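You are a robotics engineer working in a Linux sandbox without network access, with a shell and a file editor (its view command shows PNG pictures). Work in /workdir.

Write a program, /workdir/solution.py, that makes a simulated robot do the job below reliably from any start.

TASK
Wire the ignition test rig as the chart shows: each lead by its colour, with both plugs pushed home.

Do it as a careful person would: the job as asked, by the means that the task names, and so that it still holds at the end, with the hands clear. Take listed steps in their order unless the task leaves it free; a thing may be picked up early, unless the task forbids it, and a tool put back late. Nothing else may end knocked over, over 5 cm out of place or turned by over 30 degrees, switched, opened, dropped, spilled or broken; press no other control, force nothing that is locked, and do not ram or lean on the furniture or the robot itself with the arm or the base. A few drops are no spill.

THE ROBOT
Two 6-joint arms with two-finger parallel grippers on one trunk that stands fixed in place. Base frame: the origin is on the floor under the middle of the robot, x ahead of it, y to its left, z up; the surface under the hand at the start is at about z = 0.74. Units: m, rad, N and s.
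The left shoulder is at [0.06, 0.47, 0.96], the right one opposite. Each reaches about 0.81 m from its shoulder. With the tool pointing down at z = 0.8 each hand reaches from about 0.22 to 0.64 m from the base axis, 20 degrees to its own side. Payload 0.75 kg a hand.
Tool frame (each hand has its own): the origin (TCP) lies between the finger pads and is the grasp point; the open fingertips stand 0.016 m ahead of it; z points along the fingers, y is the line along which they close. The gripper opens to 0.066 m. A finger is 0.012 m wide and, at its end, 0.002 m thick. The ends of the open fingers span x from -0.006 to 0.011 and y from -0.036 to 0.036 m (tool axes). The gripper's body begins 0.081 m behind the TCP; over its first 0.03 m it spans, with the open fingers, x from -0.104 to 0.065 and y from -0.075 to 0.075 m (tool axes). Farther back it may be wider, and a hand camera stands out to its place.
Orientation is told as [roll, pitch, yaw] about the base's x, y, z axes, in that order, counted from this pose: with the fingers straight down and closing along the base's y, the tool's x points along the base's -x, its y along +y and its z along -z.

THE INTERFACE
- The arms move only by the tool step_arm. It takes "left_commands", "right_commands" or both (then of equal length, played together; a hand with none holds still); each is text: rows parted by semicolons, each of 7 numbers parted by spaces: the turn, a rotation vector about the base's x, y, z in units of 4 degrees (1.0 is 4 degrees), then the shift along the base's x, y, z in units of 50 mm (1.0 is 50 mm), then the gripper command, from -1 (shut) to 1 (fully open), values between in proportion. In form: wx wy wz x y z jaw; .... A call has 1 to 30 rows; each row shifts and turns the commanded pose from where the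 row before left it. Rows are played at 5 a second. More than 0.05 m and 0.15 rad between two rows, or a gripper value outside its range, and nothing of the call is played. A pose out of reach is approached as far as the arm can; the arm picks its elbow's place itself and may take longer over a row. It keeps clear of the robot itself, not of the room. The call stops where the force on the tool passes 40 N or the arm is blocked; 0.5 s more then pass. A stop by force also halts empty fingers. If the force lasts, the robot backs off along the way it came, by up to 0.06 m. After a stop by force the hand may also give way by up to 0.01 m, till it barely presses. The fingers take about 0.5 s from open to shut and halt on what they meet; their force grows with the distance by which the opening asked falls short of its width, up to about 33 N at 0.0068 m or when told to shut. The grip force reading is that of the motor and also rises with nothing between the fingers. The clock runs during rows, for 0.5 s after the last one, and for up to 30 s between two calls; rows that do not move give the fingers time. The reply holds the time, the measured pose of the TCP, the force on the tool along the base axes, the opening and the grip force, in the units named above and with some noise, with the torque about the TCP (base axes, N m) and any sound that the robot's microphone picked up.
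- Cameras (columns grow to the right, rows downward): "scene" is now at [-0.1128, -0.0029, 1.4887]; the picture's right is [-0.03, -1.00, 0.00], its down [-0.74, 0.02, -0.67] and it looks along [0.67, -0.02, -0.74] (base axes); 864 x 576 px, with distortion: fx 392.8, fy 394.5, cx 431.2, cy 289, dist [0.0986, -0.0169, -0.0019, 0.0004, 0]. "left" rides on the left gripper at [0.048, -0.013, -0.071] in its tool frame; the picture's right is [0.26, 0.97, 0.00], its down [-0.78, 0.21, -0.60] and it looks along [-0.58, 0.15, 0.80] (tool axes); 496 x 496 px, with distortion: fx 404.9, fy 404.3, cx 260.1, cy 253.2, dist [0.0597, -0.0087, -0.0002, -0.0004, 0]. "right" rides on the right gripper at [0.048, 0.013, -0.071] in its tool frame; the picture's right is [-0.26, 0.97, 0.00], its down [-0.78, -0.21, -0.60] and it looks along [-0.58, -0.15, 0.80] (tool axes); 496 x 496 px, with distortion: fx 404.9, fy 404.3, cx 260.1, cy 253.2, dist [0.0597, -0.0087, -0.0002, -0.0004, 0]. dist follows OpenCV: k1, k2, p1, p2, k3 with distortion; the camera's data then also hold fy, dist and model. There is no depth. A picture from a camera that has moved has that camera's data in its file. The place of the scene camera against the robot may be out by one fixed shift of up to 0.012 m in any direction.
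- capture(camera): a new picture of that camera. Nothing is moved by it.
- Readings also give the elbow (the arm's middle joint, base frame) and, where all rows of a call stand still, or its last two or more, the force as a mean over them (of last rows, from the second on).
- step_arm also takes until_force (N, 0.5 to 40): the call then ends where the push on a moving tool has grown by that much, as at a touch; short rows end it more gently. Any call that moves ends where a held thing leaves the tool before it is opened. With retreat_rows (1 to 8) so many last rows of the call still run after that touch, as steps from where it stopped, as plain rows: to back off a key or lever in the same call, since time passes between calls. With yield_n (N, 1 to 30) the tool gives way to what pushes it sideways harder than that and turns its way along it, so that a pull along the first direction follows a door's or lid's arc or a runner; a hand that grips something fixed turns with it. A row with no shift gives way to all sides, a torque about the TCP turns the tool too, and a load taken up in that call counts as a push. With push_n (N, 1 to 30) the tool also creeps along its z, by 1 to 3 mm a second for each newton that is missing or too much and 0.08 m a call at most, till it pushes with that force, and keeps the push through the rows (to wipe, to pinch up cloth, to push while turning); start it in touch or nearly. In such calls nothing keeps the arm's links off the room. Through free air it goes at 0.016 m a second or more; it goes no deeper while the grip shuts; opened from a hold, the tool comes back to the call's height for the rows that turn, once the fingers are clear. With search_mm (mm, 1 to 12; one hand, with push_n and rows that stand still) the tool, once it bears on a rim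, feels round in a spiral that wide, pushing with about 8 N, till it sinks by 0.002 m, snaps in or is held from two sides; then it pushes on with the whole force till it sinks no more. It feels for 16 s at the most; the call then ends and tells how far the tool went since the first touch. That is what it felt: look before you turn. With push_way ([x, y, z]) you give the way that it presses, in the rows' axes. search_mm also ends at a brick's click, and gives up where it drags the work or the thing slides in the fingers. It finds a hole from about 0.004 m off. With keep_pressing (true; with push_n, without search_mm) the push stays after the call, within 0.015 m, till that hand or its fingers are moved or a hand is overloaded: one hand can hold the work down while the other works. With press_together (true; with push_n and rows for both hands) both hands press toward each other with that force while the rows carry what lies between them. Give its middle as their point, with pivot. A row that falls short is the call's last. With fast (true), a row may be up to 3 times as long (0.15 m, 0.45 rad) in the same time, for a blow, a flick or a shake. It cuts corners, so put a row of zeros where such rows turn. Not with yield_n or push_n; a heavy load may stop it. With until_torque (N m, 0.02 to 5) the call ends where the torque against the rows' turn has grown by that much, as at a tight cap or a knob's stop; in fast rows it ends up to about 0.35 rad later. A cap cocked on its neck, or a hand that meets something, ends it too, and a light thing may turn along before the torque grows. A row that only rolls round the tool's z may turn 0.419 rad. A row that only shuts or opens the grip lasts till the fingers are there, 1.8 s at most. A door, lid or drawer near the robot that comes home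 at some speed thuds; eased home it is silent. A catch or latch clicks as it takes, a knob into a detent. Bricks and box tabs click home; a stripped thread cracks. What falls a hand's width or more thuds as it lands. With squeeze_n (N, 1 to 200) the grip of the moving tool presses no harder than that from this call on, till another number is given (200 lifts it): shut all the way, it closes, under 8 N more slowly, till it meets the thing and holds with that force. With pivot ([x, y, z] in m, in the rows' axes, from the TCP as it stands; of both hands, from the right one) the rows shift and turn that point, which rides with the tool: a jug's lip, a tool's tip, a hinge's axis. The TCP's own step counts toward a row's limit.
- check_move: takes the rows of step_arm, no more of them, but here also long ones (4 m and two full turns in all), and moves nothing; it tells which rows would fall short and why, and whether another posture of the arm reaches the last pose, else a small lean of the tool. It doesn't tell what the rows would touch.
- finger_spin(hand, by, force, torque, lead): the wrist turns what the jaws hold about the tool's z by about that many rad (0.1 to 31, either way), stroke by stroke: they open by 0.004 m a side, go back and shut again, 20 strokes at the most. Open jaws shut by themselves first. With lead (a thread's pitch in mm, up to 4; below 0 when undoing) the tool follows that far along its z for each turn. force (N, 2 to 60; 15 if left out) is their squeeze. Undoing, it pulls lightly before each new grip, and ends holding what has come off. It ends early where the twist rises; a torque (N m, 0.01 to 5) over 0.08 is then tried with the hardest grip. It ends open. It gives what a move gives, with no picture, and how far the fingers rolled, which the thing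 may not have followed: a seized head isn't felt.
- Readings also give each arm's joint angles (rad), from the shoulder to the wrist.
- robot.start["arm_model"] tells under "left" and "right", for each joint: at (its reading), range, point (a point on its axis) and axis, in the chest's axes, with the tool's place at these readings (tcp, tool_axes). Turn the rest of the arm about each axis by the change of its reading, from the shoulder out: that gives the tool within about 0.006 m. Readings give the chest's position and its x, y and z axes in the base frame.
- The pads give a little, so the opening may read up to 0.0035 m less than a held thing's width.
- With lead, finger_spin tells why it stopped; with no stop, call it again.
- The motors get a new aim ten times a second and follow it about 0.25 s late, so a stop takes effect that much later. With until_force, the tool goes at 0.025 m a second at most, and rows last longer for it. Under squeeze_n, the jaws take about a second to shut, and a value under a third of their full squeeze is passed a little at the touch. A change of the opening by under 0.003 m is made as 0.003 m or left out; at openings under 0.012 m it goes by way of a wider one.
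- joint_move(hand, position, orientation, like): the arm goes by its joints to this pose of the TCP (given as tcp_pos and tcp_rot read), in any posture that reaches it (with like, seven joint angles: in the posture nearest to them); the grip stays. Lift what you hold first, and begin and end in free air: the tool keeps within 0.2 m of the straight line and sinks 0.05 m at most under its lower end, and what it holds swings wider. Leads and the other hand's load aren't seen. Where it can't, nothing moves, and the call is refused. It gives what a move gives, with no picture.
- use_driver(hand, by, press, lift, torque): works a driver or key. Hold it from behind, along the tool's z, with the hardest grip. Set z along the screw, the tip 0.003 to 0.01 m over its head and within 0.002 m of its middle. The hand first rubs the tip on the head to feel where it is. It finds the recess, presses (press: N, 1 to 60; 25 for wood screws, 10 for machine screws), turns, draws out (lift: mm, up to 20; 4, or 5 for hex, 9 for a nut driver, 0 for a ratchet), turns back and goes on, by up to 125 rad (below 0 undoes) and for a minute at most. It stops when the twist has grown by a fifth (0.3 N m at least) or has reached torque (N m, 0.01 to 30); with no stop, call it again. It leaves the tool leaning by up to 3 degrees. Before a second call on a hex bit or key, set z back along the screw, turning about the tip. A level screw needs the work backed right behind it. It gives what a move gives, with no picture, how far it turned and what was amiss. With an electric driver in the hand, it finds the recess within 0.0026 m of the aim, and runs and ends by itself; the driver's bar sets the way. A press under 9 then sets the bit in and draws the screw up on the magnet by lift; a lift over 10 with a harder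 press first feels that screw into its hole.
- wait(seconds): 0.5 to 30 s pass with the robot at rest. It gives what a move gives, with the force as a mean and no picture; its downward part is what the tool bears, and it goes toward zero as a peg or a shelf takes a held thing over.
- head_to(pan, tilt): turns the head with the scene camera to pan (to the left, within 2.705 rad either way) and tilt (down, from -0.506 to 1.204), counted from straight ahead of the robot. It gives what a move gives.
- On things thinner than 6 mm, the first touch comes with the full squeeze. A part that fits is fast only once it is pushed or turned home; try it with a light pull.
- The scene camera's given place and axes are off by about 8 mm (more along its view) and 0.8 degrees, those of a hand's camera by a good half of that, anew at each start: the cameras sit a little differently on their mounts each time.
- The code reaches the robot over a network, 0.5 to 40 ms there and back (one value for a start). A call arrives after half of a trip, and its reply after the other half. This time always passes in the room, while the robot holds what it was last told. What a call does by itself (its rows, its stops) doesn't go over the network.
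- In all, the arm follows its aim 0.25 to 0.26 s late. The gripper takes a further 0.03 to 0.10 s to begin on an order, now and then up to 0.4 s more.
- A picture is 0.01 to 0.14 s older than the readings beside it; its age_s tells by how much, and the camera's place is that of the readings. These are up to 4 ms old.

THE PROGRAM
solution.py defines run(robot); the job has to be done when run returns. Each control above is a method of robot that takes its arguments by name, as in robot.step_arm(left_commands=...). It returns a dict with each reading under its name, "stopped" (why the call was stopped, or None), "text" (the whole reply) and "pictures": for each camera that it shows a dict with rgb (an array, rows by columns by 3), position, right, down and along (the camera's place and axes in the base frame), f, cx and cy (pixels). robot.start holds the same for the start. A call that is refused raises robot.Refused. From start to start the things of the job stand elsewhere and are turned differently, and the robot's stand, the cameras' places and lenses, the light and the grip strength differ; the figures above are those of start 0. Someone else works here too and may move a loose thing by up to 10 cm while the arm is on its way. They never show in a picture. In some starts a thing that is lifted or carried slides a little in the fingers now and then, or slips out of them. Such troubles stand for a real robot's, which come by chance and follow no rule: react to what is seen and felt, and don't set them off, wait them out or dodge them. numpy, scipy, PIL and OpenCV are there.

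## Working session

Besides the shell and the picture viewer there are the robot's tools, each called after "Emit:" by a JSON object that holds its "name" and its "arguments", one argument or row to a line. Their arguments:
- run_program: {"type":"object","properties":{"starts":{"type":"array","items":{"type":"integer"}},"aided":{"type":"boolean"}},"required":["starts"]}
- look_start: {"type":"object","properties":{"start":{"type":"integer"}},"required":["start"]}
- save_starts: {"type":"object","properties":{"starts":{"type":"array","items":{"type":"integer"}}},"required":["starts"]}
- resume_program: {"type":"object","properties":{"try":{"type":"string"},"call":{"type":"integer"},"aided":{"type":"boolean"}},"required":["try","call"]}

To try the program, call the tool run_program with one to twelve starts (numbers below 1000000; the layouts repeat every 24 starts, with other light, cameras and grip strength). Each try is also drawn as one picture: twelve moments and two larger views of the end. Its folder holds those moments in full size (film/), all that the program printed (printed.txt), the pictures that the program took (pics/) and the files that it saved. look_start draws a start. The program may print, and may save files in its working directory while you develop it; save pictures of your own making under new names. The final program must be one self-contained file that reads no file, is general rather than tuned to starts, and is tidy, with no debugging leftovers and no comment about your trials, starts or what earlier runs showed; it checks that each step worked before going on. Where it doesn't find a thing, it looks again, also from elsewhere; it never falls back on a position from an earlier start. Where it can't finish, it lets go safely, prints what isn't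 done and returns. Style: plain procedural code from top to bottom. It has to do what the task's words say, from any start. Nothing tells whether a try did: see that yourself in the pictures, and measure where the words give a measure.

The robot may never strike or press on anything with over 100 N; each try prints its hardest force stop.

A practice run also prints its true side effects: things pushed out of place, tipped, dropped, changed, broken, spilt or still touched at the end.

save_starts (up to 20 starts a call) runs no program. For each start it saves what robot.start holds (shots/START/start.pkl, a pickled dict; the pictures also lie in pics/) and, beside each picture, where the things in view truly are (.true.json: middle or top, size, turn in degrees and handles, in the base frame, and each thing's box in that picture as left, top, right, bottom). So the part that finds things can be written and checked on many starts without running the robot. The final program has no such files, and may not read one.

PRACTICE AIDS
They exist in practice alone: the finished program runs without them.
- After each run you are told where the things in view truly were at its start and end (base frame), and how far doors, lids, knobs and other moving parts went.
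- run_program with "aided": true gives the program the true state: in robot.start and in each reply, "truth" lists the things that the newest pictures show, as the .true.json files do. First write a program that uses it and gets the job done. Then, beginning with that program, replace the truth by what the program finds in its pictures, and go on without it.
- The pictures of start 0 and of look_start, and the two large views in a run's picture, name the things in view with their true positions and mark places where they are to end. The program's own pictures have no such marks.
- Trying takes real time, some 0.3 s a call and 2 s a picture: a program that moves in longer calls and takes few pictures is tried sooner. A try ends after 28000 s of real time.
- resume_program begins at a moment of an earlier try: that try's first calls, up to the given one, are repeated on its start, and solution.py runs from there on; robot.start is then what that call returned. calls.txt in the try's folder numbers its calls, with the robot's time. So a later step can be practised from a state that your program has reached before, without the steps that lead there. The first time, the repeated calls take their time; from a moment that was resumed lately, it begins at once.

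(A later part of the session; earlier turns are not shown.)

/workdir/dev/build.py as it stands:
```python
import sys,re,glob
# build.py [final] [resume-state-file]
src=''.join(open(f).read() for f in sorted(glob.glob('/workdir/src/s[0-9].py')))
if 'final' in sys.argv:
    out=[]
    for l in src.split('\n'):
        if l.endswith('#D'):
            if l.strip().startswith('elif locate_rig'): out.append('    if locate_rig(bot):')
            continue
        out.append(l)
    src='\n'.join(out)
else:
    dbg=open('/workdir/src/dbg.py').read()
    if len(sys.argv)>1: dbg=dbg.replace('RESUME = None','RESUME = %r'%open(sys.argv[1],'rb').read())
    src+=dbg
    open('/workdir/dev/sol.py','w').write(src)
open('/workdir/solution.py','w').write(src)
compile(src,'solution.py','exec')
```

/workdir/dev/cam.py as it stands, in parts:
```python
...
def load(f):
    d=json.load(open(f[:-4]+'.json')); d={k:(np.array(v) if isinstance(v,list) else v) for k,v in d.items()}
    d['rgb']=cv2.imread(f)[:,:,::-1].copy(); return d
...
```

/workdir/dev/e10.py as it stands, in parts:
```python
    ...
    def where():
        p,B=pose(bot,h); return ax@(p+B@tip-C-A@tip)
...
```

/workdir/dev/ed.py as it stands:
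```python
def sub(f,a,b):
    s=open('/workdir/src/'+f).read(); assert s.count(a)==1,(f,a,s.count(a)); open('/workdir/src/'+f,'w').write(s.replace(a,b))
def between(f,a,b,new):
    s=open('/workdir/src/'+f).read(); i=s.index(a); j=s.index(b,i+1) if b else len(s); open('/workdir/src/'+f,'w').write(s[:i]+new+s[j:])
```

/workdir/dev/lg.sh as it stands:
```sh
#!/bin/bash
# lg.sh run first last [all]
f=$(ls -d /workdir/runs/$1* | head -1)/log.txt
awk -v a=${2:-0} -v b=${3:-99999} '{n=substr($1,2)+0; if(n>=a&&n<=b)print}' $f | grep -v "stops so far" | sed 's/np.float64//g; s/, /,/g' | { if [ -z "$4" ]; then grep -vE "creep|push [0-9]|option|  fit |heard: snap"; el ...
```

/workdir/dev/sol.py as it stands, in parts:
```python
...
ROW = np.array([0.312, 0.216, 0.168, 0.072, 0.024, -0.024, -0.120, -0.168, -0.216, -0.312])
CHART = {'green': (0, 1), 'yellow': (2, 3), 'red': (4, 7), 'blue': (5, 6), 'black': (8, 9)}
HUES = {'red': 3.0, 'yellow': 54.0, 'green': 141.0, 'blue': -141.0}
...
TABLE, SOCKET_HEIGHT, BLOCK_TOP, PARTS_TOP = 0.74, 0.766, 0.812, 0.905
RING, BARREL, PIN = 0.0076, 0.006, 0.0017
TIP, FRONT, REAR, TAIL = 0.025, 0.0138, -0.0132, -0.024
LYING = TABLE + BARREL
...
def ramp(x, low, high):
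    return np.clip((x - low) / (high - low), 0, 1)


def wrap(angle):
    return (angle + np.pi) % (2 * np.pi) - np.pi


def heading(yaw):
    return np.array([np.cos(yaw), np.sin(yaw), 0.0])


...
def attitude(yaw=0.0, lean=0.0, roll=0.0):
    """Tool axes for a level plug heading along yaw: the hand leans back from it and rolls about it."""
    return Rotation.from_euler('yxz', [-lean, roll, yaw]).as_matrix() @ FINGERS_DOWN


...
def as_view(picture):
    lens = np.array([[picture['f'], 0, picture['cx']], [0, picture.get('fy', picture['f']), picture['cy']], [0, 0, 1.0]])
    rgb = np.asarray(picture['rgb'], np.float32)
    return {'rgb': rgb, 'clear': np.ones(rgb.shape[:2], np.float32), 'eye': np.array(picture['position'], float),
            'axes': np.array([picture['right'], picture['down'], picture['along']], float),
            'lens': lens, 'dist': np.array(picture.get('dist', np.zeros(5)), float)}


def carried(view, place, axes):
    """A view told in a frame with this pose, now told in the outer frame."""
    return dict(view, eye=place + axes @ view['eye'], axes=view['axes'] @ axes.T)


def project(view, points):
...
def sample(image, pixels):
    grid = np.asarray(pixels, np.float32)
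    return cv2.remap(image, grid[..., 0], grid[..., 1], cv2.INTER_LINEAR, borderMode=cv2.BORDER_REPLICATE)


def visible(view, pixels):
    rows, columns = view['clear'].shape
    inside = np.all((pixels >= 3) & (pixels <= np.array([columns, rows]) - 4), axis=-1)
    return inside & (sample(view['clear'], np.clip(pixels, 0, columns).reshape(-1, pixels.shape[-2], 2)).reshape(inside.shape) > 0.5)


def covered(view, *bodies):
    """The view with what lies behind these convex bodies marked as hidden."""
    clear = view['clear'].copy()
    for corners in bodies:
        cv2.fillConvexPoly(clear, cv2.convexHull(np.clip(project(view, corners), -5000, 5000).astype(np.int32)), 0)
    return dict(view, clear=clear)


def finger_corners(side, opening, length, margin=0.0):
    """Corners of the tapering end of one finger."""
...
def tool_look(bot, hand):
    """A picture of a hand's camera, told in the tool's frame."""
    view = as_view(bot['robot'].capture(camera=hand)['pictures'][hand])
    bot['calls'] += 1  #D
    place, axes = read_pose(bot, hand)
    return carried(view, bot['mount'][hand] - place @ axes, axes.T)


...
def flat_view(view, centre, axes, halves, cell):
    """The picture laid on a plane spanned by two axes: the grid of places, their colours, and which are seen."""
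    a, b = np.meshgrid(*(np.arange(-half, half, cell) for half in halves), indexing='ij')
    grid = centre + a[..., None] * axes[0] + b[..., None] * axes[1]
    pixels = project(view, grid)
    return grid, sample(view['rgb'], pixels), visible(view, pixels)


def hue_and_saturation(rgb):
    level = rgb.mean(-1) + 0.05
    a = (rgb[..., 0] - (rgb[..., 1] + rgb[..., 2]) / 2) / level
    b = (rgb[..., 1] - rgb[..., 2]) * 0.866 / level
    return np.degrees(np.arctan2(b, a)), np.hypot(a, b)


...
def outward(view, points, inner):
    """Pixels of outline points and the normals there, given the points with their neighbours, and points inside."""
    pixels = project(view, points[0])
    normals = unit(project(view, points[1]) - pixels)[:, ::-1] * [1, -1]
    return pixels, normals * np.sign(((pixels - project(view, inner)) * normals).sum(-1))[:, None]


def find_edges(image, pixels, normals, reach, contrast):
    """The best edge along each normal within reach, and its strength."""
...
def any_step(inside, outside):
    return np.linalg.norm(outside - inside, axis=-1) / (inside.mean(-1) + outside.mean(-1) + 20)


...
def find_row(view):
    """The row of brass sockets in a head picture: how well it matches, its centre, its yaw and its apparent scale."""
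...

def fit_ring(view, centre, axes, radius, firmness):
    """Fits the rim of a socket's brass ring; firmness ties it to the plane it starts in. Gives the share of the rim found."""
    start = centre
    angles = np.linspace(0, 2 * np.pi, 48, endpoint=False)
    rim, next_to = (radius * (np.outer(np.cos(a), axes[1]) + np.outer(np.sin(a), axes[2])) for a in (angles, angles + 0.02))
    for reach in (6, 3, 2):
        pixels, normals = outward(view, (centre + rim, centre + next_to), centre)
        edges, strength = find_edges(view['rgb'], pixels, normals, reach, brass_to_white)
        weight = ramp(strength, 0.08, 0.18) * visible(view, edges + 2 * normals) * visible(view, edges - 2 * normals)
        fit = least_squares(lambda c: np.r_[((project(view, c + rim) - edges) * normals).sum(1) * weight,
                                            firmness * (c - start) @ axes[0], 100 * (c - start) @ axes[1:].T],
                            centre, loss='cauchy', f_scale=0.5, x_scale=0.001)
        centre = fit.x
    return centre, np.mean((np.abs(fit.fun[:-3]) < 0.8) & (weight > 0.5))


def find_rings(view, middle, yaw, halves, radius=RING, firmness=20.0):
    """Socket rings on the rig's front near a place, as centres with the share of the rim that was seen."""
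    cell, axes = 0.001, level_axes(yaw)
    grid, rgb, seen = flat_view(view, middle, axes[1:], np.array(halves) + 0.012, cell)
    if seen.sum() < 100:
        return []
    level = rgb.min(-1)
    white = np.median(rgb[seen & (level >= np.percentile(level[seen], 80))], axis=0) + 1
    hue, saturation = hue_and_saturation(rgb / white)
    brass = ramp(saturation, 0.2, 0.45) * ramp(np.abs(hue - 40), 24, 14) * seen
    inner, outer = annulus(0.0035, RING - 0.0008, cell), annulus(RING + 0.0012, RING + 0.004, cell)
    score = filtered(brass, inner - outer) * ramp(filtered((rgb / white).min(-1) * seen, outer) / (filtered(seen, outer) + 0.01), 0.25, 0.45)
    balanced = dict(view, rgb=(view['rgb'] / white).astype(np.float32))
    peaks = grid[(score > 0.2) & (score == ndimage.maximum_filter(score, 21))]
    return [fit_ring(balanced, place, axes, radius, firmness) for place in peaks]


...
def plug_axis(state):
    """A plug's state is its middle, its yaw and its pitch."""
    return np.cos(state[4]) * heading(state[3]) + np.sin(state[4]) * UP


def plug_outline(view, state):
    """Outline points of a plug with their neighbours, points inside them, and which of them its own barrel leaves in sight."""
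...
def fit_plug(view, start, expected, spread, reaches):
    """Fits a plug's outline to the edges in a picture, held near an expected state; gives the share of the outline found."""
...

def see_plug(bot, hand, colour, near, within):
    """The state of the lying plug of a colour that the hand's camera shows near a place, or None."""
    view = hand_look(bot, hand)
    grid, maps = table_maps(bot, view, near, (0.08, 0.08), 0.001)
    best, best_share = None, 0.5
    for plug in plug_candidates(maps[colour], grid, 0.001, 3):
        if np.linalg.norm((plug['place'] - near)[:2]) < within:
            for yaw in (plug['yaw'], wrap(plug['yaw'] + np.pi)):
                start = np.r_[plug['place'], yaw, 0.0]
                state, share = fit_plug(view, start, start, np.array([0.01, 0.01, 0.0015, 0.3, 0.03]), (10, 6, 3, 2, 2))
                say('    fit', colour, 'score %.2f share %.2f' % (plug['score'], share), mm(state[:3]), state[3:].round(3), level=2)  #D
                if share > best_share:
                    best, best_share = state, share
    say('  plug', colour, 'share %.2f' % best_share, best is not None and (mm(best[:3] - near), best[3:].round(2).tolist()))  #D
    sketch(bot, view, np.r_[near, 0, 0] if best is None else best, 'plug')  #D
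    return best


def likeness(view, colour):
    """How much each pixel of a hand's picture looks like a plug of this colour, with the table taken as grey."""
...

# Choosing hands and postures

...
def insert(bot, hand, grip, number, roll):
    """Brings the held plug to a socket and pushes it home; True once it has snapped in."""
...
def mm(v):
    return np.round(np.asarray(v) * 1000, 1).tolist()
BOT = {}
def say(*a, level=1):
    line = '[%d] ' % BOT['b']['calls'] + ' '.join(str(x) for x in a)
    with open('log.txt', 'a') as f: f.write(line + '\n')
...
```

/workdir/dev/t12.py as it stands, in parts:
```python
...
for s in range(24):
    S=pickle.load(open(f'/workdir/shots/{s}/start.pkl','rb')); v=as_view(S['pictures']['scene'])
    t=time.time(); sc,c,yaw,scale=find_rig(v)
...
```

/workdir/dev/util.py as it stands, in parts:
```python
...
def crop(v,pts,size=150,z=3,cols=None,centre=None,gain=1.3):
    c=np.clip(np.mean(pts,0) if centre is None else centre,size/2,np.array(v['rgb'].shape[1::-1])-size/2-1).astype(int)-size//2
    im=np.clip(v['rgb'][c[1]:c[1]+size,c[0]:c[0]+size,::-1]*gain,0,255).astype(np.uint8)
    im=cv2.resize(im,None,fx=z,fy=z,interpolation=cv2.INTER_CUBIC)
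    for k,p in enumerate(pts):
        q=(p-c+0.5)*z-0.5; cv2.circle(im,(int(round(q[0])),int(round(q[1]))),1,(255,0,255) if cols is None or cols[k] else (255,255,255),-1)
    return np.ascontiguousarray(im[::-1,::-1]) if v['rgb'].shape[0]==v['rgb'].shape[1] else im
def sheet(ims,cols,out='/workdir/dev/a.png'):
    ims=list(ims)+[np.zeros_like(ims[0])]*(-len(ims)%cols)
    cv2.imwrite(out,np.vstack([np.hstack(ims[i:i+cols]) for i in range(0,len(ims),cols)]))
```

```bash
cd /workdir; W=330 dev/lg.sh 021_start9 996 1030 all | cut -c1-330; ls runs/021_start9/film; cat dev/mm.py; python3 - <<'EOF'
import pickle,numpy as np
for n in (600,667,1017,1083,1142,1383):
    t=pickle.load(open('/workdir/runs/021_start9/t%04d.pkl'%n,'rb'))
    print(n,[(x['name'][:3],x['centre'],x['yaw']) for x in (t[4] or []) if 'plug' in x['name'] and x['name'][:3] in('gre','yel')])
EOF
```

```text
[996]   truth [535.0,226.0,762.0] -believed [-1.7,3.0,-2.4] yaw 0.0 -1.2 tilt 89 -0.8 [0.754,0.771]
[1003]     creep [-1.1,3.1,12.6] pressed 0.0
[1004]     creep [0.0,1.7,8.7] pressed 0.0
[1005]     creep [0.1,1.9,5.4] pressed 0.0
[1006]     creep [-0.1,1.9,2.8] pressed 0.0
[1007]     creep [0.9,1.1,1.3] pressed 1.2
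[1008]     creep [1.3,0.7,1.3] pressed 2.2
[1009]     creep [1.4,0.5,1.1] pressed 3.6
[1012] SETBACK
[1014] STOP left stopped in row 2 (left hand): the force on the tool passed its limit at 40 N (the readings are from after the stop); the commanded pose is now the measured one [440.8,243.2,851.6] [-5.8,5.6,1.0]
[1017]   option yellow 2 [464.0,226.5,746.0] yaw 0.52 score 0.66 base -1.96 job 0.00 left False
[1017] JOB yellow 2 left lean 0.4 roll 0.0 from [464.0,226.5,746.0] yaw 0.52 score 0.66 cost -2.0 
[1021]     fit yellow score 0.68 share 0.52 [457.9,224.8,748.0] [-2.535 -0.025]
[1021]     fit yellow score 0.68 share 0.75 [460.9,227.0,747.0] [ 0.625 -0.175]
[1021]     fit yellow score 0.33 share 0.27 [443.5,219.5,745.8] [-2.886  0.013]
[1021]     fit yellow score 0.33 share 0.39 [437.9,215.8,746.2] [ 0.471 -0.021]
[1021]     fit yellow score 0.32 share 0.22 [489.2,241.0,745.5] [ 0.51 -0.  ]
[1021]     fit yellow score 0.32 share 0.20 [487.2,240.1,747.0] [-2.531 -0.036]
[1021]   plug yellow share 0.75 ([-3.1,0.5,1.0],[0.62,-0.18])
[1027]     fit yellow score 0.78 share 0.90 [463.3,228.5,747.4] [0.607 0.005]
[1027]     fit yellow score 0.78 share 0.52 [464.3,229.4,747.0] [-2.512  0.016]
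[1027]   plug yellow share 0.90 ([2.4,1.5,0.4],[0.61,0.0])
[1028]     creep [-4.4,-1.6,15.4] pressed 0.0
[1029]     creep [-3.6,0.6,10.6] pressed 0.0
[1030]     creep [-2.8,0.6,6.7] pressed 0.0
00_0s.png
01_67s.png
02_106s.png
03_193s.png
04_365s.png
05_462s.png
06_578s.png
07_712s.png
08_908s.png
09_1117s.png
10_1176s.png
11_1199s.png
import sys,cv2,numpy as np,os,glob
# usage: mm.py out cols scale files...
out,cols,sc=sys.argv[1],int(sys.argv[2]),float(sys.argv[3])
ims=[]
for f in sys.argv[4:]:
    im=cv2.imread(f)
    if ('left' in os.path.basename(f) or 'right' in os.path.basename(f)) and im.shape[0]==im.shape[1]: im=im[::-1,::-1].copy()
    im=cv2.resize(im,None,fx=sc,fy=sc,interpolation=cv2.INTER_AREA if sc<1 else cv2.INTER_CUBIC)
    cv2.putText(im,os.path.basename(f)[:-4],(4,14),0,0.5,(0,255,255),1)
    ims.append(im)
H=max(i.shape[0] for i in ims);W=max(i.shape[1] for i in ims)
rows=-(-len(ims)//cols)
o=np.zeros((rows*H,cols*W,3),np.uint8)
for k,i in enumerate(ims): o[k//cols*H:k//cols*H+i.shape[0],k%cols*W:k%cols*W+i.shape[1]]=i
cv2.imwrite(out,o)
600 [('gre', [0.547, 0.37, 0.766], -90.0), ('gre', [0.547, 0.274, 0.766], -91.0), ('yel', [0.531, 0.309, 0.746], -116.0), ('yel', [0.518, 0.238, 0.746], -115.0)]
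667 [('gre', [0.547, 0.37, 0.766], -90.0), ('gre', [0.547, 0.274, 0.766], -91.0), ('yel', [0.509, 0.275, 0.746], -54.0), ('yel', [0.547, 0.128, 0.766], -90.0)]
1017 [('gre', [0.546, 0.37, 0.766], -90.0), ('gre', [0.543, 0.274, 0.765], -90.0), ('yel', [0.461, 0.232, 0.746], -55.0), ('yel', [0.547, 0.128, 0.766], -90.0)]
1083 [('gre', [0.546, 0.37, 0.766], -90.0), ('gre', [0.543, 0.274, 0.765], -90.0), ('yel', [0.547, 0.226, 0.766], -90.0), ('yel', [0.547, 0.128, 0.766], -90.0)]
1142 [('gre', [0.546, 0.37, 0.766], -90.0), ('gre', [0.543, 0.274, 0.765], -90.0), ('yel', [0.547, 0.226, 0.766], -90.0), ('yel', [0.547, 0.128, 0.766], -90.0)]
1383 [('gre', [0.546, 0.37, 0.766], -90.0), ('gre', [0.543, 0.274, 0.765], -90.0), ('yel', [0.547, 0.226, 0.766], -90.0), ('yel', [0.547, 0.128, 0.766], -90.0)]
```

```bash
cd /workdir; cat > dev/t24.py <<'EOF'
import sys,pickle,json,glob,itertools; sys.path.insert(0,'/workdir/dev')
import sol; from sol import *
col={'green':(0,200,0),'yellow':(0,220,220),'red':(0,0,255),'blue':(255,80,0),'black':(40,40,40)}
tiles=[]
for s in range(24):
    st=pickle.load(open(f'/workdir/shots/{s}/start.pkl','rb'))
    th=json.load(open(glob.glob(f'/workdir/shots/{s}/pics/*scene*.true.json')[0]))['things']
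    v=as_view(st['pictures']['scene'])
    sc,c,yaw,scale=find_row(v)
    c=v['eye']+(c-v['eye'])  # uncorrected
    im=np.full((130,340,3),235,np.uint8)
    P=lambda p:(int(170-(p[1]-c[1])*400),int(8+(c[0]-p[0])*400))
    for k,(a,b) in CHART.items():
        ya,yb=c[1]+ROW[a],c[1]+ROW[b]
        d=0.15 if k!='red' else 0.13
        cv2.polylines(im,[np.array([P((c[0],ya)),P((c[0]-d+0.03,ya)),P((c[0]-d,(ya+yb)/2)),P((c[0]-d+0.03,yb)),P((c[0],yb))])],False,tuple(int(0.5*x+120) for x in col[k]),1)
    for t in th:
        k=t['name'].split()[0]
        if 'plug' in t['name']:
            h=heading(np.radians(t['yaw']+90))*0.02; p=np.array(t['centre'])
            cv2.line(im,P(p-h),P(p+h),col[k],4)
        else:
            cv2.polylines(im,[np.array([P(p) for p in t['corners']])],True,col[k],1)
    cv2.line(im,P((0.2,1)),P((0.2,-1)),(0,0,0),1)
    cv2.putText(im,'%d f%.2f y%.2f s%.1f'%(s,c[0],c[1],sc),(2,126),0,0.4,(0,0,0),1)
    tiles.append(cv2.copyMakeBorder(im,1,1,1,1,cv2.BORDER_CONSTANT))
from util import sheet
sheet(tiles,4)
EOF
python3 dev/t24.py
```

```text
Traceback (most recent call last):
  File "/workdir/dev/t24.py", line 23, in <module>
    cv2.polylines(im,[np.array([P(p) for p in t['corners']])],True,col[k],1)
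                                              ~^^^^^^^^^^^
KeyError: 'corners'
```

View /workdir/dev/a.png

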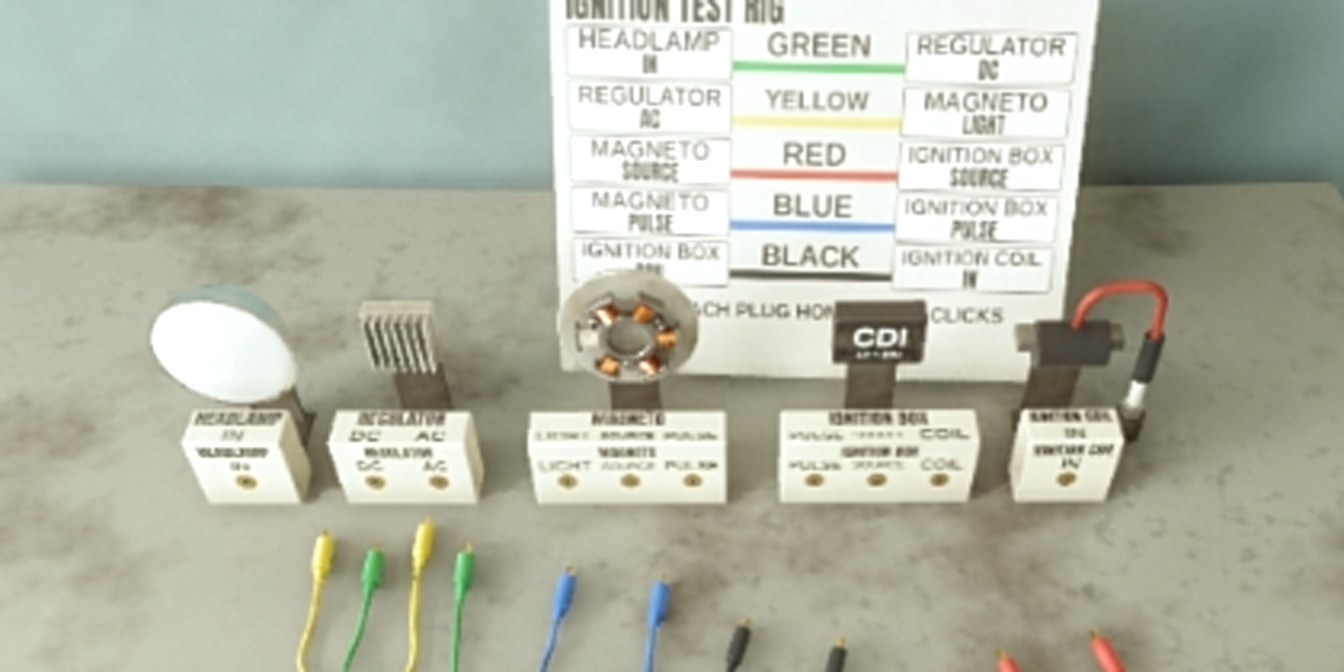

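```bash
cd /workdir; sed -i "s/        else:/        elif 'corners' in t:/" dev/t24.py; python3 dev/t24.py
```

```text
(no output)
```

View /workdir/dev/a.png

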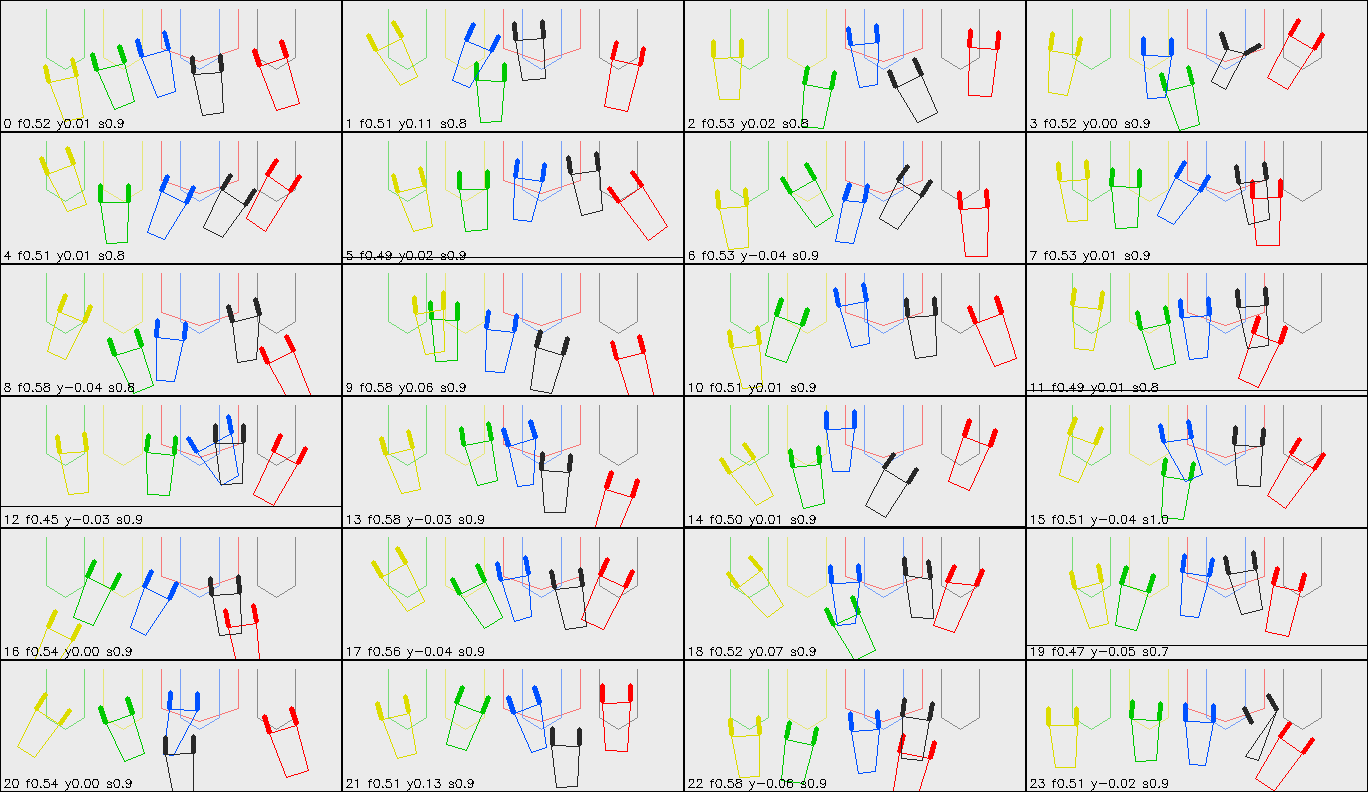

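```bash
cd /workdir/dev; cat > p1.py <<'EOF'
from ed import *
between('s4.py','def see_plug(','# Choosing hands' if False else None,'''def likeness(view, spot):
    """How much each pixel of a hand's picture looks like each lead, against the table round a spot."""
    _, ground, seen = flat_view(view, np.r_[spot[:2], TABLE], np.eye(3), (0.06, 0.06), 0.003)
    ground = np.median(ground[seen] if seen.any() else view['rgb'].reshape(-1, 3), axis=0)
    rgb = cv2.GaussianBlur(view['rgb'], (0, 0), 1.0) / (ground + 1).astype(np.float32)
    hue, saturation = hue_and_saturation(rgb)
    maps = {colour: ramp(saturation, 0.14, 0.34) * ramp(np.abs((hue - centre + 180) % 360 - 180), 36, 18) for colour, centre in HUES.items()}
    maps['black'] = ramp(saturation, 0.45, 0.25) * ramp(rgb.mean(-1), 1.0, 0.7)
    return maps


def match_plug(view, member, state, turns, shifts, prices):
    """The turn and shift of a plug that best fit a picture's edges and a map of its colour, and the score."""
    smooth, found = cv2.GaussianBlur(view['rgb'], (0, 0), 1.5), []
    for turn, price in zip(turns, prices):
        turned = state + np.r_[0, 0, 0, turn]
        points, inner, _ = plug_outline(view, turned)
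        along = (points[0] - state[:3]) @ plug_axis(turned)
        body = along < FRONT + 0.001
        normals = outward(view, points, inner)[1][body]
        pixels = project(view, points[0][body] + shifts[:, None])
        edge = ramp(any_step(sample(smooth, pixels - 2 * normals), sample(smooth, pixels + 2 * normals)), 0.02, 0.2)
        inside, outside = (sample(member, pixels + k * normals) for k in (-3, 3))
        fits = (edge * inside + inside - 0.5 * outside - 0.7) * visible(view, pixels)
        score = np.average(fits, 1, np.where(along[body] > FRONT - 0.001, 2, 1)) - price
        found.append((score.max(), turned + np.r_[shifts[score.argmax()], 0, 0]))
    return max(found, key=lambda entry: entry[0])


def see_lying(view, member, state, reach):
    """The state of a lying plug that a hand's picture shows within reach of where it is expected, or None."""
    steps = np.linspace(-reach, reach, 1 + int(2 * reach / 0.0015))
    shifts = np.array(list(itertools.product(steps, steps, [0])))
    yaws = np.arange(-0.15, 0.16, 0.075) if reach < 0.015 else np.arange(-np.pi, np.pi, np.pi / 24)
    prices = [0.05 * np.linalg.norm(shifts, axis=1) / reach + 0.03 * abs(yaw) for yaw in yaws]
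    score, start = match_plug(view, member, state, np.outer(yaws, [1, 0]), shifts, prices)
    state, share = fit_plug(view, start, start, np.array([0.004, 0.004, 0.0015, 0.1, 0.03]), (6, 4, 2, 2))
    say('  plug score %.2f share %.2f' % (score, share), mm(state[:3]), state[3:].round(2))  #D
    BOT['seen'] = (score, share, state)  #D
    return state if score > 0.2 and share > 0.4 else None


def see_held(view, member, grip, opening):
    """Refits the plug between the fingers; the view and the state are told in the frame of the grip."""
    frame = attitude(0, grip['lean'], 0)
    view = covered(view, finger_corners(np.sign(view['eye'][1]), opening + 0.001, 0.055, 0.0006) @ frame.T)
    shifts = np.array(list(itertools.product(np.arange(-0.009, 0.0091, 0.0005), [-0.0005, 0, 0.0005], np.arange(-0.005, 0.0051, 0.0005))))
    pitches = np.arange(-0.4, 0.41, 0.04)
    prices = [0.012 * np.hypot(np.linalg.norm(shifts / [0.003, 0.001, 0.0015], axis=1), pitch / 0.06) for pitch in pitches]
    start = match_plug(view, member, grip['state'], np.outer(pitches, [0, 1]), shifts, prices)[1]
    return fit_plug(view, start, grip['state'], np.array([0.004, 0.0004, 0.002, 0.015, 0.06]), (4, 3, 2, 2))


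''')
between('s3.py','def fit_ring(','def find_rings(','''def fit_ring(view, centre, axes, radius, in_plane):
    """Fits the rim of a socket's brass ring, keeping it to its plane if that is known; also gives the share of the rim found."""
    free = axes[1:] if in_plane else axes
    shift = np.zeros(len(free))
    angles = np.linspace(0, 2 * np.pi, 48, endpoint=False)
    rim, next_to = (centre + radius * (np.outer(np.cos(a), axes[1]) + np.outer(np.sin(a), axes[2])) for a in (angles, angles + 0.02))
    for reach in (6, 3, 2):
        pixels, normals = outward(view, (rim + shift @ free, next_to + shift @ free), centre + shift @ free)
        edges, strength = find_edges(view['rgb'], pixels, normals, reach, brass_to_white)
        weight = ramp(strength, 0.08, 0.18) * visible(view, edges + 2 * normals) * visible(view, edges - 2 * normals)
        fit = least_squares(lambda s: np.r_[((project(view, rim + s @ free) - edges) * normals).sum(1) * weight, s * [20, 100, 100][-len(s):]],
                            shift, loss='cauchy', f_scale=0.5, x_scale=0.001)
        shift = fit.x
    return centre + shift @ free, np.mean((np.abs(fit.fun[:len(rim)]) < 0.8) & (weight > 0.5))


''')
sub('s3.py','radius=RING, firmness=20.0','radius=RING, in_plane=False')
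sub('s3.py','axes, radius, firmness) for place','axes, radius, in_plane) for place')
EOF
python3 p1.py; cd ..; python3 dev/build.py; cat > dev/t25.py <<'EOF'
import sys,pickle,glob,re,time; sys.path.insert(0,'/workdir/dev')
import sol; from sol import *
from util import *
sol.say=lambda *a,**k:None
ims=[];rng=np.random.default_rng(0)
for run in sys.argv[1:]:
    log=open(f'/workdir/runs/{run}/log.txt').read()
    for f in sorted(glob.glob(f'/workdir/runs/{run}/v*_plug_*.pkl')):
        n=int(f.split('/v')[-1][:4])
        m=re.search(r'\[%d\]   plug (\w+) share ([\d.]+) (\S+)'%n,log)
        colour=m.group(1)
        v,s=pickle.load(open(f,'rb')); v['rgb']=v['rgb'].astype(np.float32); v['clear']=v['clear'].astype(np.float32)
        s0=s+np.r_[rng.uniform(-.008,.008,2),0,rng.uniform(-.2,.2),0]; s0[2]=LYING; s0[4]=0
        if m.group(3)=='False': s0[3]=np.arctan2(v['axes'][2][1],v['axes'][2][0])
        t=time.time(); r=see_lying(v,likeness(v,s0)[colour],s0,0.024); sc,sh,st=BOT['seen']
        print(run[:3],n,colour,m.group(2),m.group(3)=='False','| %.2f %.2f'%(sc,sh),mm(st[:3]-s[:3]),round(wrap(st[3]-s[3]),2),round(st[4],2),'%.1fs'%(time.time()-t))
        if m.group(3)=='False' or sh<0.7 or sc<0.5:
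            P,I,shn=plug_outline(v,st); px=project(v,P[0]); g=200/np.percentile(v['rgb'],97)
            im=crop(v,px,220,1,cols=shn&visible(v,px),gain=g*1.2); cv2.putText(im,'%d %s %.2f %.2f'%(n,colour[:3],sc,sh),(4,14),0,0.5,(0,255,255),1); ims.append(im)
sheet(ims,6)
EOF
python3 dev/t25.py 021_start0 021_start9
```

```text
021 41 black 0.77 False | 0.88 0.77 [-0.0, 0.0, 0.0] -0.0 0.06 0.5s
021 46 black 0.95 False | 0.87 0.95 [-0.0, 0.0, 0.0] -0.0 0.06 0.4s
021 168 black 0.50 True | 0.52 0.42 [2.4, -2.7, 0.7] 1.35 0.04 0.5s
021 175 black 0.50 True | 0.56 0.46 [-0.0, -11.9, 0.9] 1.15 -0.0 0.5s
021 183 blue 0.98 False | 1.14 0.98 [0.0, 0.0, -0.0] -0.0 0.04 0.5s
021 188 blue 0.98 False | 1.01 0.97 [-0.0, -0.0, 0.0] -0.0 0.04 0.5s
021 276 blue 0.90 False | 0.97 0.90 [0.0, 0.0, -0.0] 0.0 0.02 0.5s
021 282 blue 0.90 False | 0.79 0.90 [0.3, 0.4, -0.4] -0.0 0.03 0.4s
021 341 yellow 1.00 False | 0.75 1.00 [0.0, 0.0, -0.0] 0.0 0.02 0.5s
021 345 yellow 0.98 False | 0.68 0.98 [-0.0, -0.0, 0.0] -0.0 0.02 0.5s
021 406 yellow 0.94 False | 0.84 0.94 [0.0, 0.0, -0.0] 0.0 -0.04 0.5s
021 410 yellow 0.50 True | 0.42 0.98 [0.2, 0.3, -1.0] 1.32 -0.06 0.5s
021 417 yellow 0.50 True | 0.20 0.29 [18.9, -7.6, 1.7] -0.62 0.06 0.5s
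021 424 yellow 0.96 False | 0.66 0.98 [0.0, 0.0, -0.0] 0.0 -0.05 0.4s
021 429 yellow 0.50 True | 0.43 0.97 [0.5, 0.4, 0.1] 1.32 -0.05 0.5s
021 436 yellow 0.50 True | 0.21 0.39 [3.8, -11.6, -1.4] -1.76 -0.01 0.4s
021 445 yellow 0.50 True | 0.16 0.05 [-12.2, -8.6, 1.6] 1.47 0.02 0.5s
021 453 yellow 0.50 True | 0.18 0.26 [15.7, 0.4, -0.2] -0.35 0.03 0.5s
021 460 yellow 0.50 True | 0.20 0.29 [18.7, -8.2, 0.0] -0.6 0.07 0.4s
021 467 green 0.96 False | 0.76 0.96 [0.0, 0.0, -0.0] -0.0 0.02 0.4s
021 473 green 0.59 False | 0.94 0.95 [-4.9, -1.8, 1.1] 3.09 0.01 0.4s
021 480 green 0.94 False | 0.70 0.94 [0.0, 0.0, -0.0] 0.0 0.02 0.4s
021 487 green 0.55 False | 1.02 0.95 [-4.0, -1.5, 0.8] 3.1 0.01 0.4s
021 494 red 0.95 False | 1.14 0.95 [0.0, 0.0, 0.0] -0.0 0.04 0.4s
021 499 red 0.93 False | 1.22 0.93 [-0.0, 0.0, 0.0] -0.0 0.03 0.5s
021 613 red 0.94 False | 1.07 0.94 [0.0, -0.0, -0.0] -0.0 0.05 0.4s
021 618 red 0.97 False | 1.24 0.97 [-0.0, 0.0, 0.0] -0.0 0.03 0.5s
021 675 yellow 0.96 False | 0.84 0.96 [-0.0, -0.0, 0.0] 0.0 -0.05 0.5s
021 680 yellow 0.50 True | 0.45 0.95 [0.3, 0.7, 0.0] 1.32 -0.06 0.5s
021 688 yellow 0.50 True | 0.22 0.35 [4.2, -11.8, -2.4] -1.78 -0.01 0.5s
021 697 yellow 0.50 True | 0.18 0.38 [24.4, -1.6, -1.4] 0.11 0.0 0.5s
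021 41 black 0.88 False | 0.83 0.85 [-0.0, 0.0, 0.0] -0.0 0.05 0.5s
021 46 black 0.83 False | 0.93 0.82 [-0.0, 0.0, 0.0] -0.0 0.05 0.5s
021 105 black 0.50 True | 0.56 0.78 [3.4, 0.0, -0.2] 1.26 0.04 0.4s
021 115 black 0.50 True | 0.65 0.82 [3.3, 0.8, -0.4] 1.26 0.06 0.4s
021 123 green 0.92 False | 0.80 0.92 [0.0, 0.0, -0.0] 0.0 0.02 0.4s
021 129 green 0.88 False | 0.79 0.88 [-0.0, -0.0, 0.0] 0.0 0.01 0.4s
021 448 green 0.97 False | 0.74 0.97 [0.0, 0.0, -0.0] 0.0 0.01 0.5s
021 454 green 0.95 False | 0.56 0.95 [-0.0, -0.0, 0.0] 0.0 0.01 0.4s
021 537 green 0.89 False | 0.81 0.89 [-0.1, 0.1, 0.1] 0.0 0.03 0.4s
021 542 green 0.77 False | 0.60 0.78 [-0.5, 0.2, 0.7] -0.0 0.02 0.4s
021 604 yellow 0.96 False | 0.80 0.94 [-0.0, 0.0, -0.0] -0.0 0.03 0.4s
021 610 yellow 0.93 False | 0.90 0.97 [0.0, -0.0, -0.0] -0.0 0.02 0.4s
021 671 yellow 0.69 False | 0.30 0.72 [0.6, 0.3, 0.4] -0.01 -0.02 0.4s
021 677 yellow 0.81 False | 0.31 0.83 [0.0, 0.0, -0.0] 0.0 0.01 0.5s
021 1021 yellow 0.75 False | 0.71 1.00 [1.3, 0.8, 1.3] -0.02 0.02 0.4s
021 1027 yellow 0.90 False | 0.68 0.90 [0.0, 0.0, -0.0] -0.0 0.0 0.4s
021 1087 blue 0.92 False | 1.06 0.94 [0.0, -0.0, -0.0] 0.0 0.02 0.4s
021 1092 blue 0.98 False | 0.75 0.98 [0.0, -0.0, -0.0] 0.0 0.02 0.4s
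021 1146 blue 0.96 False | 1.07 0.96 [0.0, 0.0, -0.0] -0.0 0.02 0.5s
021 1150 blue 0.93 False | 0.83 0.93 [0.0, 0.0, -0.0] -0.0 0.01 0.5s
021 1210 red 0.92 False | 0.86 0.92 [-0.0, 0.0, 0.0] -0.0 0.02 0.5s
021 1215 red 0.88 False | 1.01 0.88 [0.0, 0.0, -0.0] 0.0 0.02 0.5s
021 1250 red 0.93 False | 1.12 0.93 [0.0, 0.0, -0.0] 0.0 0.02 0.5s
021 1255 red 0.98 False | 0.89 0.98 [-0.0, -0.0, 0.0] -0.0 0.01 0.5s
021 1316 red 0.90 False | 1.17 0.90 [-0.0, -0.0, -0.0] 0.0 0.02 0.5s
021 1321 red 0.90 False | 0.91 0.90 [-0.0, -0.0, -0.0] 0.0 0.02 0.5s
021 1380 black 0.50 True | 0.71 0.77 [2.8, 0.0, -0.1] 1.53 0.04 0.5s
021 1387 black 0.50 True | 0.81 0.79 [3.0, -0.5, 0.1] 1.53 0.04 0.5s
```

View /workdir/dev/a.png

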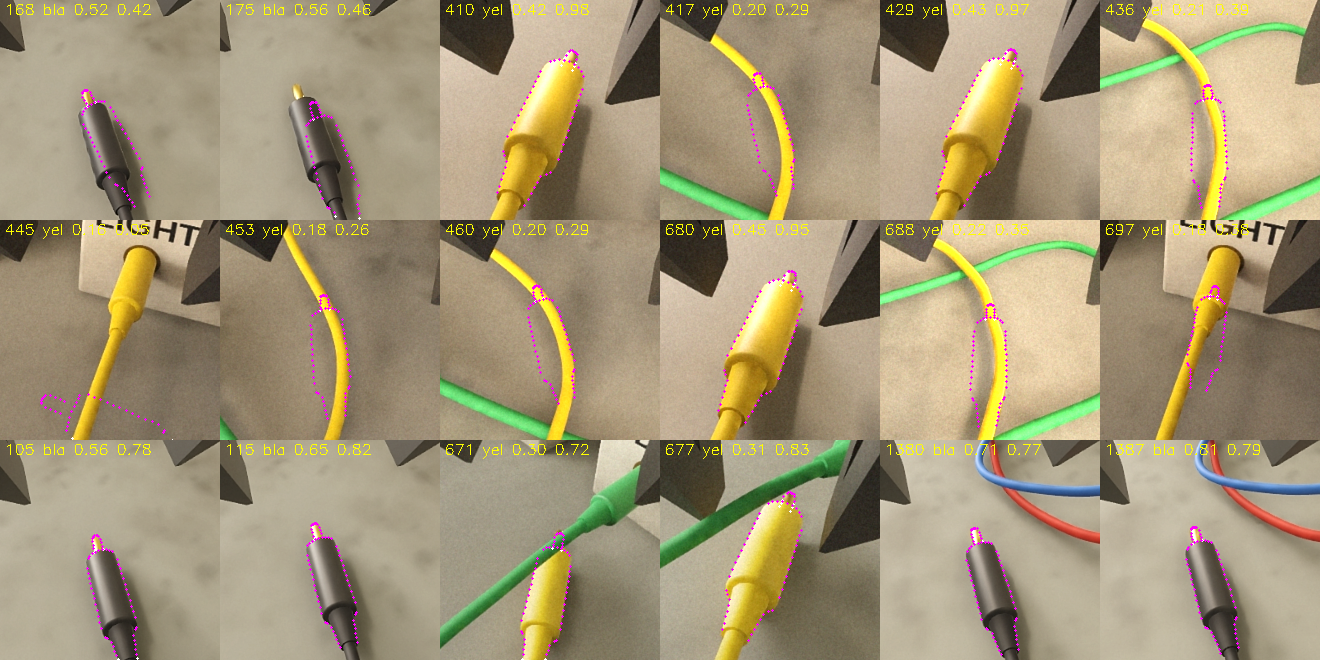

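```bash
cd /workdir; sed -i "s/ramp(rgb.mean(-1), 1.0, 0.7)/ramp(rgb.mean(-1), 0.95, 0.45)/" src/s4.py; python3 dev/build.py; python3 dev/t25.py 021_start0 021_start9 019_start0 019_start9 019_start12 019_start21 2>&1| grep -E "black|Err|line" | cut -c1-100; cat dev/t22.py
```

```text
021 41 black 0.77 False | 0.77 0.77 [-0.0, 0.0, 0.0] -0.0 0.06 0.4s
021 46 black 0.95 False | 0.77 0.95 [-0.0, 0.0, 0.0] -0.0 0.06 0.4s
021 168 black 0.50 True | 0.39 0.46 [-1.9, -13.1, 2.9] 1.17 0.05 0.4s
021 175 black 0.50 True | 0.37 0.81 [1.0, -0.7, 0.2] 1.2 0.05 0.4s
021 41 black 0.88 False | 0.70 0.85 [-0.0, 0.0, 0.0] -0.0 0.05 0.5s
021 46 black 0.83 False | 0.77 0.82 [-0.0, 0.0, 0.0] -0.0 0.05 0.5s
021 105 black 0.50 True | 0.39 0.78 [3.4, 0.0, -0.2] 1.26 0.04 0.5s
021 115 black 0.50 True | 0.51 0.82 [3.3, 0.8, -0.4] 1.26 0.06 0.5s
021 1380 black 0.50 True | 0.61 0.77 [2.8, 0.0, -0.1] 1.53 0.04 0.5s
021 1387 black 0.50 True | 0.76 0.79 [3.0, -0.5, 0.1] 1.53 0.04 0.5s
  File "/workdir/dev/t25.py", line 7, in <module>
FileNotFoundError: [Errno 2] No such file or directory: '/workdir/runs/019_start0/log.txt'
import sys,pickle,glob; sys.path.insert(0,'/workdir/dev')
import sol; from sol import *
from util import *
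ims=[]
for n,c in ((64,'black'),(77,'black'),(91,'black'),(173,'black'),(187,'black'),(232,'black'),(377,'blue'),(1127,'green')):
    v,s=pickle.load(open(glob.glob(f'/workdir/runs/020*/v{n:04d}_held*')[0],'rb')); v['rgb']=v['rgb'].astype(np.float32); v['clear']=v['clear'].astype(np.float32)
    s,q=see_held(v,{'colour':c,'lean':0.4,'state':np.array([0.001,0,-0.012,0,0])},0.0103); print(n,mm(s[:3]),s[3:],q)
    P,I,sh=plug_outline(v,s); px=project(v,P[0])
    ims.append(crop(v,px,190,2,cols=sh&visible(v,px),gain=240/np.percentile(v['rgb'],97)))
    if n in (64,1127): ims.append(crop(dict(v,rgb=np.dstack([likeness(v,c)*190]*3)),px,190,2))
sheet(ims,5)
```

```bash
cd /workdir/dev; cat > p2.py <<'EOF'
from ed import *
between('s4.py','def match_plug(','def see_held(','''def match_plug(view, member, state, turns, shifts, prices, count):
    """The turned and shifted states of a plug that best fit a picture's edges and a map of its colour, with their scores."""
    smooth, scores, states = cv2.GaussianBlur(view['rgb'], (0, 0), 1.5), [], []
    for turn, price in zip(turns, prices):
        turned = state + np.r_[0, 0, 0, turn]
        points, inner, _ = plug_outline(view, turned)
        along = (points[0] - state[:3]) @ plug_axis(turned)
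        body = along < FRONT + 0.001
        normals = outward(view, points, inner)[1][body]
        pixels = project(view, points[0][body] + shifts[:, None])
        edge = ramp(any_step(sample(smooth, pixels - 2 * normals), sample(smooth, pixels + 2 * normals)), 0.02, 0.2)
        inside, outside = (sample(member, pixels + k * normals) for k in (-3, 3))
        fits = (edge * inside + inside - 0.5 * outside - 0.7) * visible(view, pixels)
        scores.append(np.average(fits, 1, np.where(along[body] > FRONT - 0.001, 2, 1)) - price)
        states.append(turned + np.pad(shifts, ((0, 0), (0, 2))))
    scores, states, found = np.concatenate(scores), np.concatenate(states), []
    for _ in range(count):
        found.append((scores.max(), states[scores.argmax()]))
        scores[np.linalg.norm((states - found[-1][1]) / [0.003, 0.003, 0.002, 0.3, 0.15], axis=1) < 1] = -np.inf
    return found


def see_lying(view, member, state, reach):
    """The state of a lying plug that a hand's picture shows within reach of where it is expected, or None."""
    steps = np.linspace(-reach, reach, 1 + int(2 * reach / 0.0015))
    shifts = np.array(list(itertools.product(steps, steps, [0])))
    yaws = np.arange(-0.15, 0.16, 0.075) if reach < 0.015 else np.arange(-np.pi, np.pi, np.pi / 24)
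    prices = [0.05 * np.linalg.norm(shifts, axis=1) / reach + 0.03 * abs(yaw) for yaw in yaws]
    fits = []
    for score, start in match_plug(view, member, state, np.outer(yaws, [1, 0]), shifts, prices, 8):
        state, share = fit_plug(view, start, start, np.array([0.004, 0.004, 0.0015, 0.1, 0.03]), (6, 4, 2, 2))
        fits.append((share + 0.5 * score, state))
    merit, state = max(fits, key=lambda fit: fit[0])
    say('  plug merit %.2f' % merit, mm(state[:3]), state[3:].round(2))  #D
    BOT['seen'] = (merit, state)  #D
    return state if merit > 0.65 else None


''')
sub('s4.py','''    start = match_plug(view, member, grip['state'], np.outer(pitches, [0, 1]), shifts, prices)[1]
    return fit_plug(view, start, grip['state'], np.array([0.004, 0.0004, 0.002, 0.015, 0.06]), (4, 3, 2, 2))
''','''    start = match_plug(view, member, grip['state'], np.outer(pitches, [0, 1]), shifts, prices, 1)[0][1]
    return fit_plug(view, start, grip['state'], np.array([0.004, 0.0004, 0.002, 0.015, 0.06]), (4, 3, 2, 2))
''')
EOF
python3 p2.py; cd ..; python3 dev/build.py; sed -i "s/sc,sh,st=BOT\['seen'\]/sc,st=BOT['seen']; sh=sc/; s/sh<0.7 or sc<0.5/sc<0.9/" dev/t25.py; python3 dev/t25.py 021_start0 021_start9 2>&1| awk '$5=="True" || $7<1.1 || /Err/' | cut -c1-100
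cat > dev/t22.py <<'EOF'
import sys,pickle,glob,re; sys.path.insert(0,'/workdir/dev')
import sol; from sol import *
from util import *
ims=[]
for f in sorted(glob.glob('/workdir/runs/020*/v*_held*'))[::2]+sorted(glob.glob('/workdir/runs/021*/v*_held*')):
    v,s=pickle.load(open(f,'rb')); v['rgb']=v['rgb'].astype(np.float32); v['clear']=v['clear'].astype(np.float32)
    if v.get('extra'): grip,w=v['extra']
    else:
        n=int(f.split('/v')[-1][:4]); c={64:'black',77:'black',91:'black',173:'black',187:'black',232:'black',377:'blue',1127:'green'}.get(n)
        if not c: continue
        grip,w={'colour':c,'lean':0.4,'state':np.array([0.001,0,-0.012,0,0])},0.0103
    vv=carried(v,np.array([0,0,0.778]),np.eye(3))
    s2,q=see_held(v,likeness(vv,np.array([-0.03,0,0]))[grip['colour']],grip,w)
    if np.abs(s2-s)[:3].max()>0.0004 or q<0.7: print(f[14:38],grip['colour'],mm(s2[:3]-s[:3]),(s2-s)[3:].round(2),round(q,2))
EOF
python3 dev/t22.py
```

```text
021 168 black 0.50 True | 1.00 1.00 [-0.2, -1.0, -0.4] 1.2 0.06 0.8s
021 175 black 0.50 True | 0.99 0.99 [1.0, -0.7, 0.2] 1.2 0.05 0.8s
021 410 yellow 0.50 True | 1.19 1.19 [0.2, 0.3, -1.0] 1.32 -0.06 0.8s
021 417 yellow 0.50 True | 0.39 0.39 [18.9, -7.6, 1.7] -0.62 0.06 0.8s
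021 429 yellow 0.50 True | 1.18 1.18 [0.5, 0.4, 0.1] 1.32 -0.05 0.8s
021 436 yellow 0.50 True | 0.49 0.49 [3.8, -11.6, -1.4] -1.76 -0.01 0.8s
021 445 yellow 0.50 True | 0.38 0.38 [19.0, -2.3, -0.7] 0.07 -0.09 0.8s
021 453 yellow 0.50 True | 0.40 0.40 [11.2, 2.0, -2.3] -0.44 0.03 0.8s
021 460 yellow 0.50 True | 0.39 0.39 [18.7, -8.2, 0.0] -0.6 0.07 0.8s
021 680 yellow 0.50 True | 1.17 1.17 [0.3, 0.7, 0.0] 1.32 -0.06 0.8s
021 688 yellow 0.50 True | 0.46 0.46 [4.2, -11.8, -2.4] -1.78 -0.01 0.8s
021 697 yellow 0.50 True | 0.47 0.47 [24.4, -1.6, -1.4] 0.11 0.0 0.8s
021 105 black 0.50 True | 0.98 0.98 [3.4, 0.0, -0.2] 1.26 0.04 0.8s
021 115 black 0.50 True | 1.08 1.08 [3.3, 0.8, -0.4] 1.26 0.06 0.8s
021 542 green 0.77 False | 1.08 1.08 [-0.5, 0.2, 0.7] -0.0 0.02 0.8s
021 671 yellow 0.69 False | 0.87 0.87 [0.6, 0.3, 0.4] -0.01 -0.02 0.8s
021 677 yellow 0.81 False | 0.98 0.98 [0.0, 0.0, -0.0] 0.0 0.01 0.8s
021 1380 black 0.50 True | 1.08 1.08 [2.8, 0.0, -0.1] 1.53 0.04 0.8s
021 1387 black 0.50 True | 1.17 1.17 [3.0, -0.5, 0.1] 1.53 0.04 0.8s
020_start0/v0064_held_10 black [-0.1, 0.5, -3.1] [ 0.01 -0.22] 0.77
020_start0/v0091_held_12 black [2.4, -0.2, -7.1] [ 0.01 -0.29] 0.77
020_start0/v0232_held_26 black [2.0, -0.1, -4.0] [ 0.01 -0.23] 0.8
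021_start9/v0889_held_46 yellow [0.0, 0.0, 0.0] [0. 0.] 0.7
```

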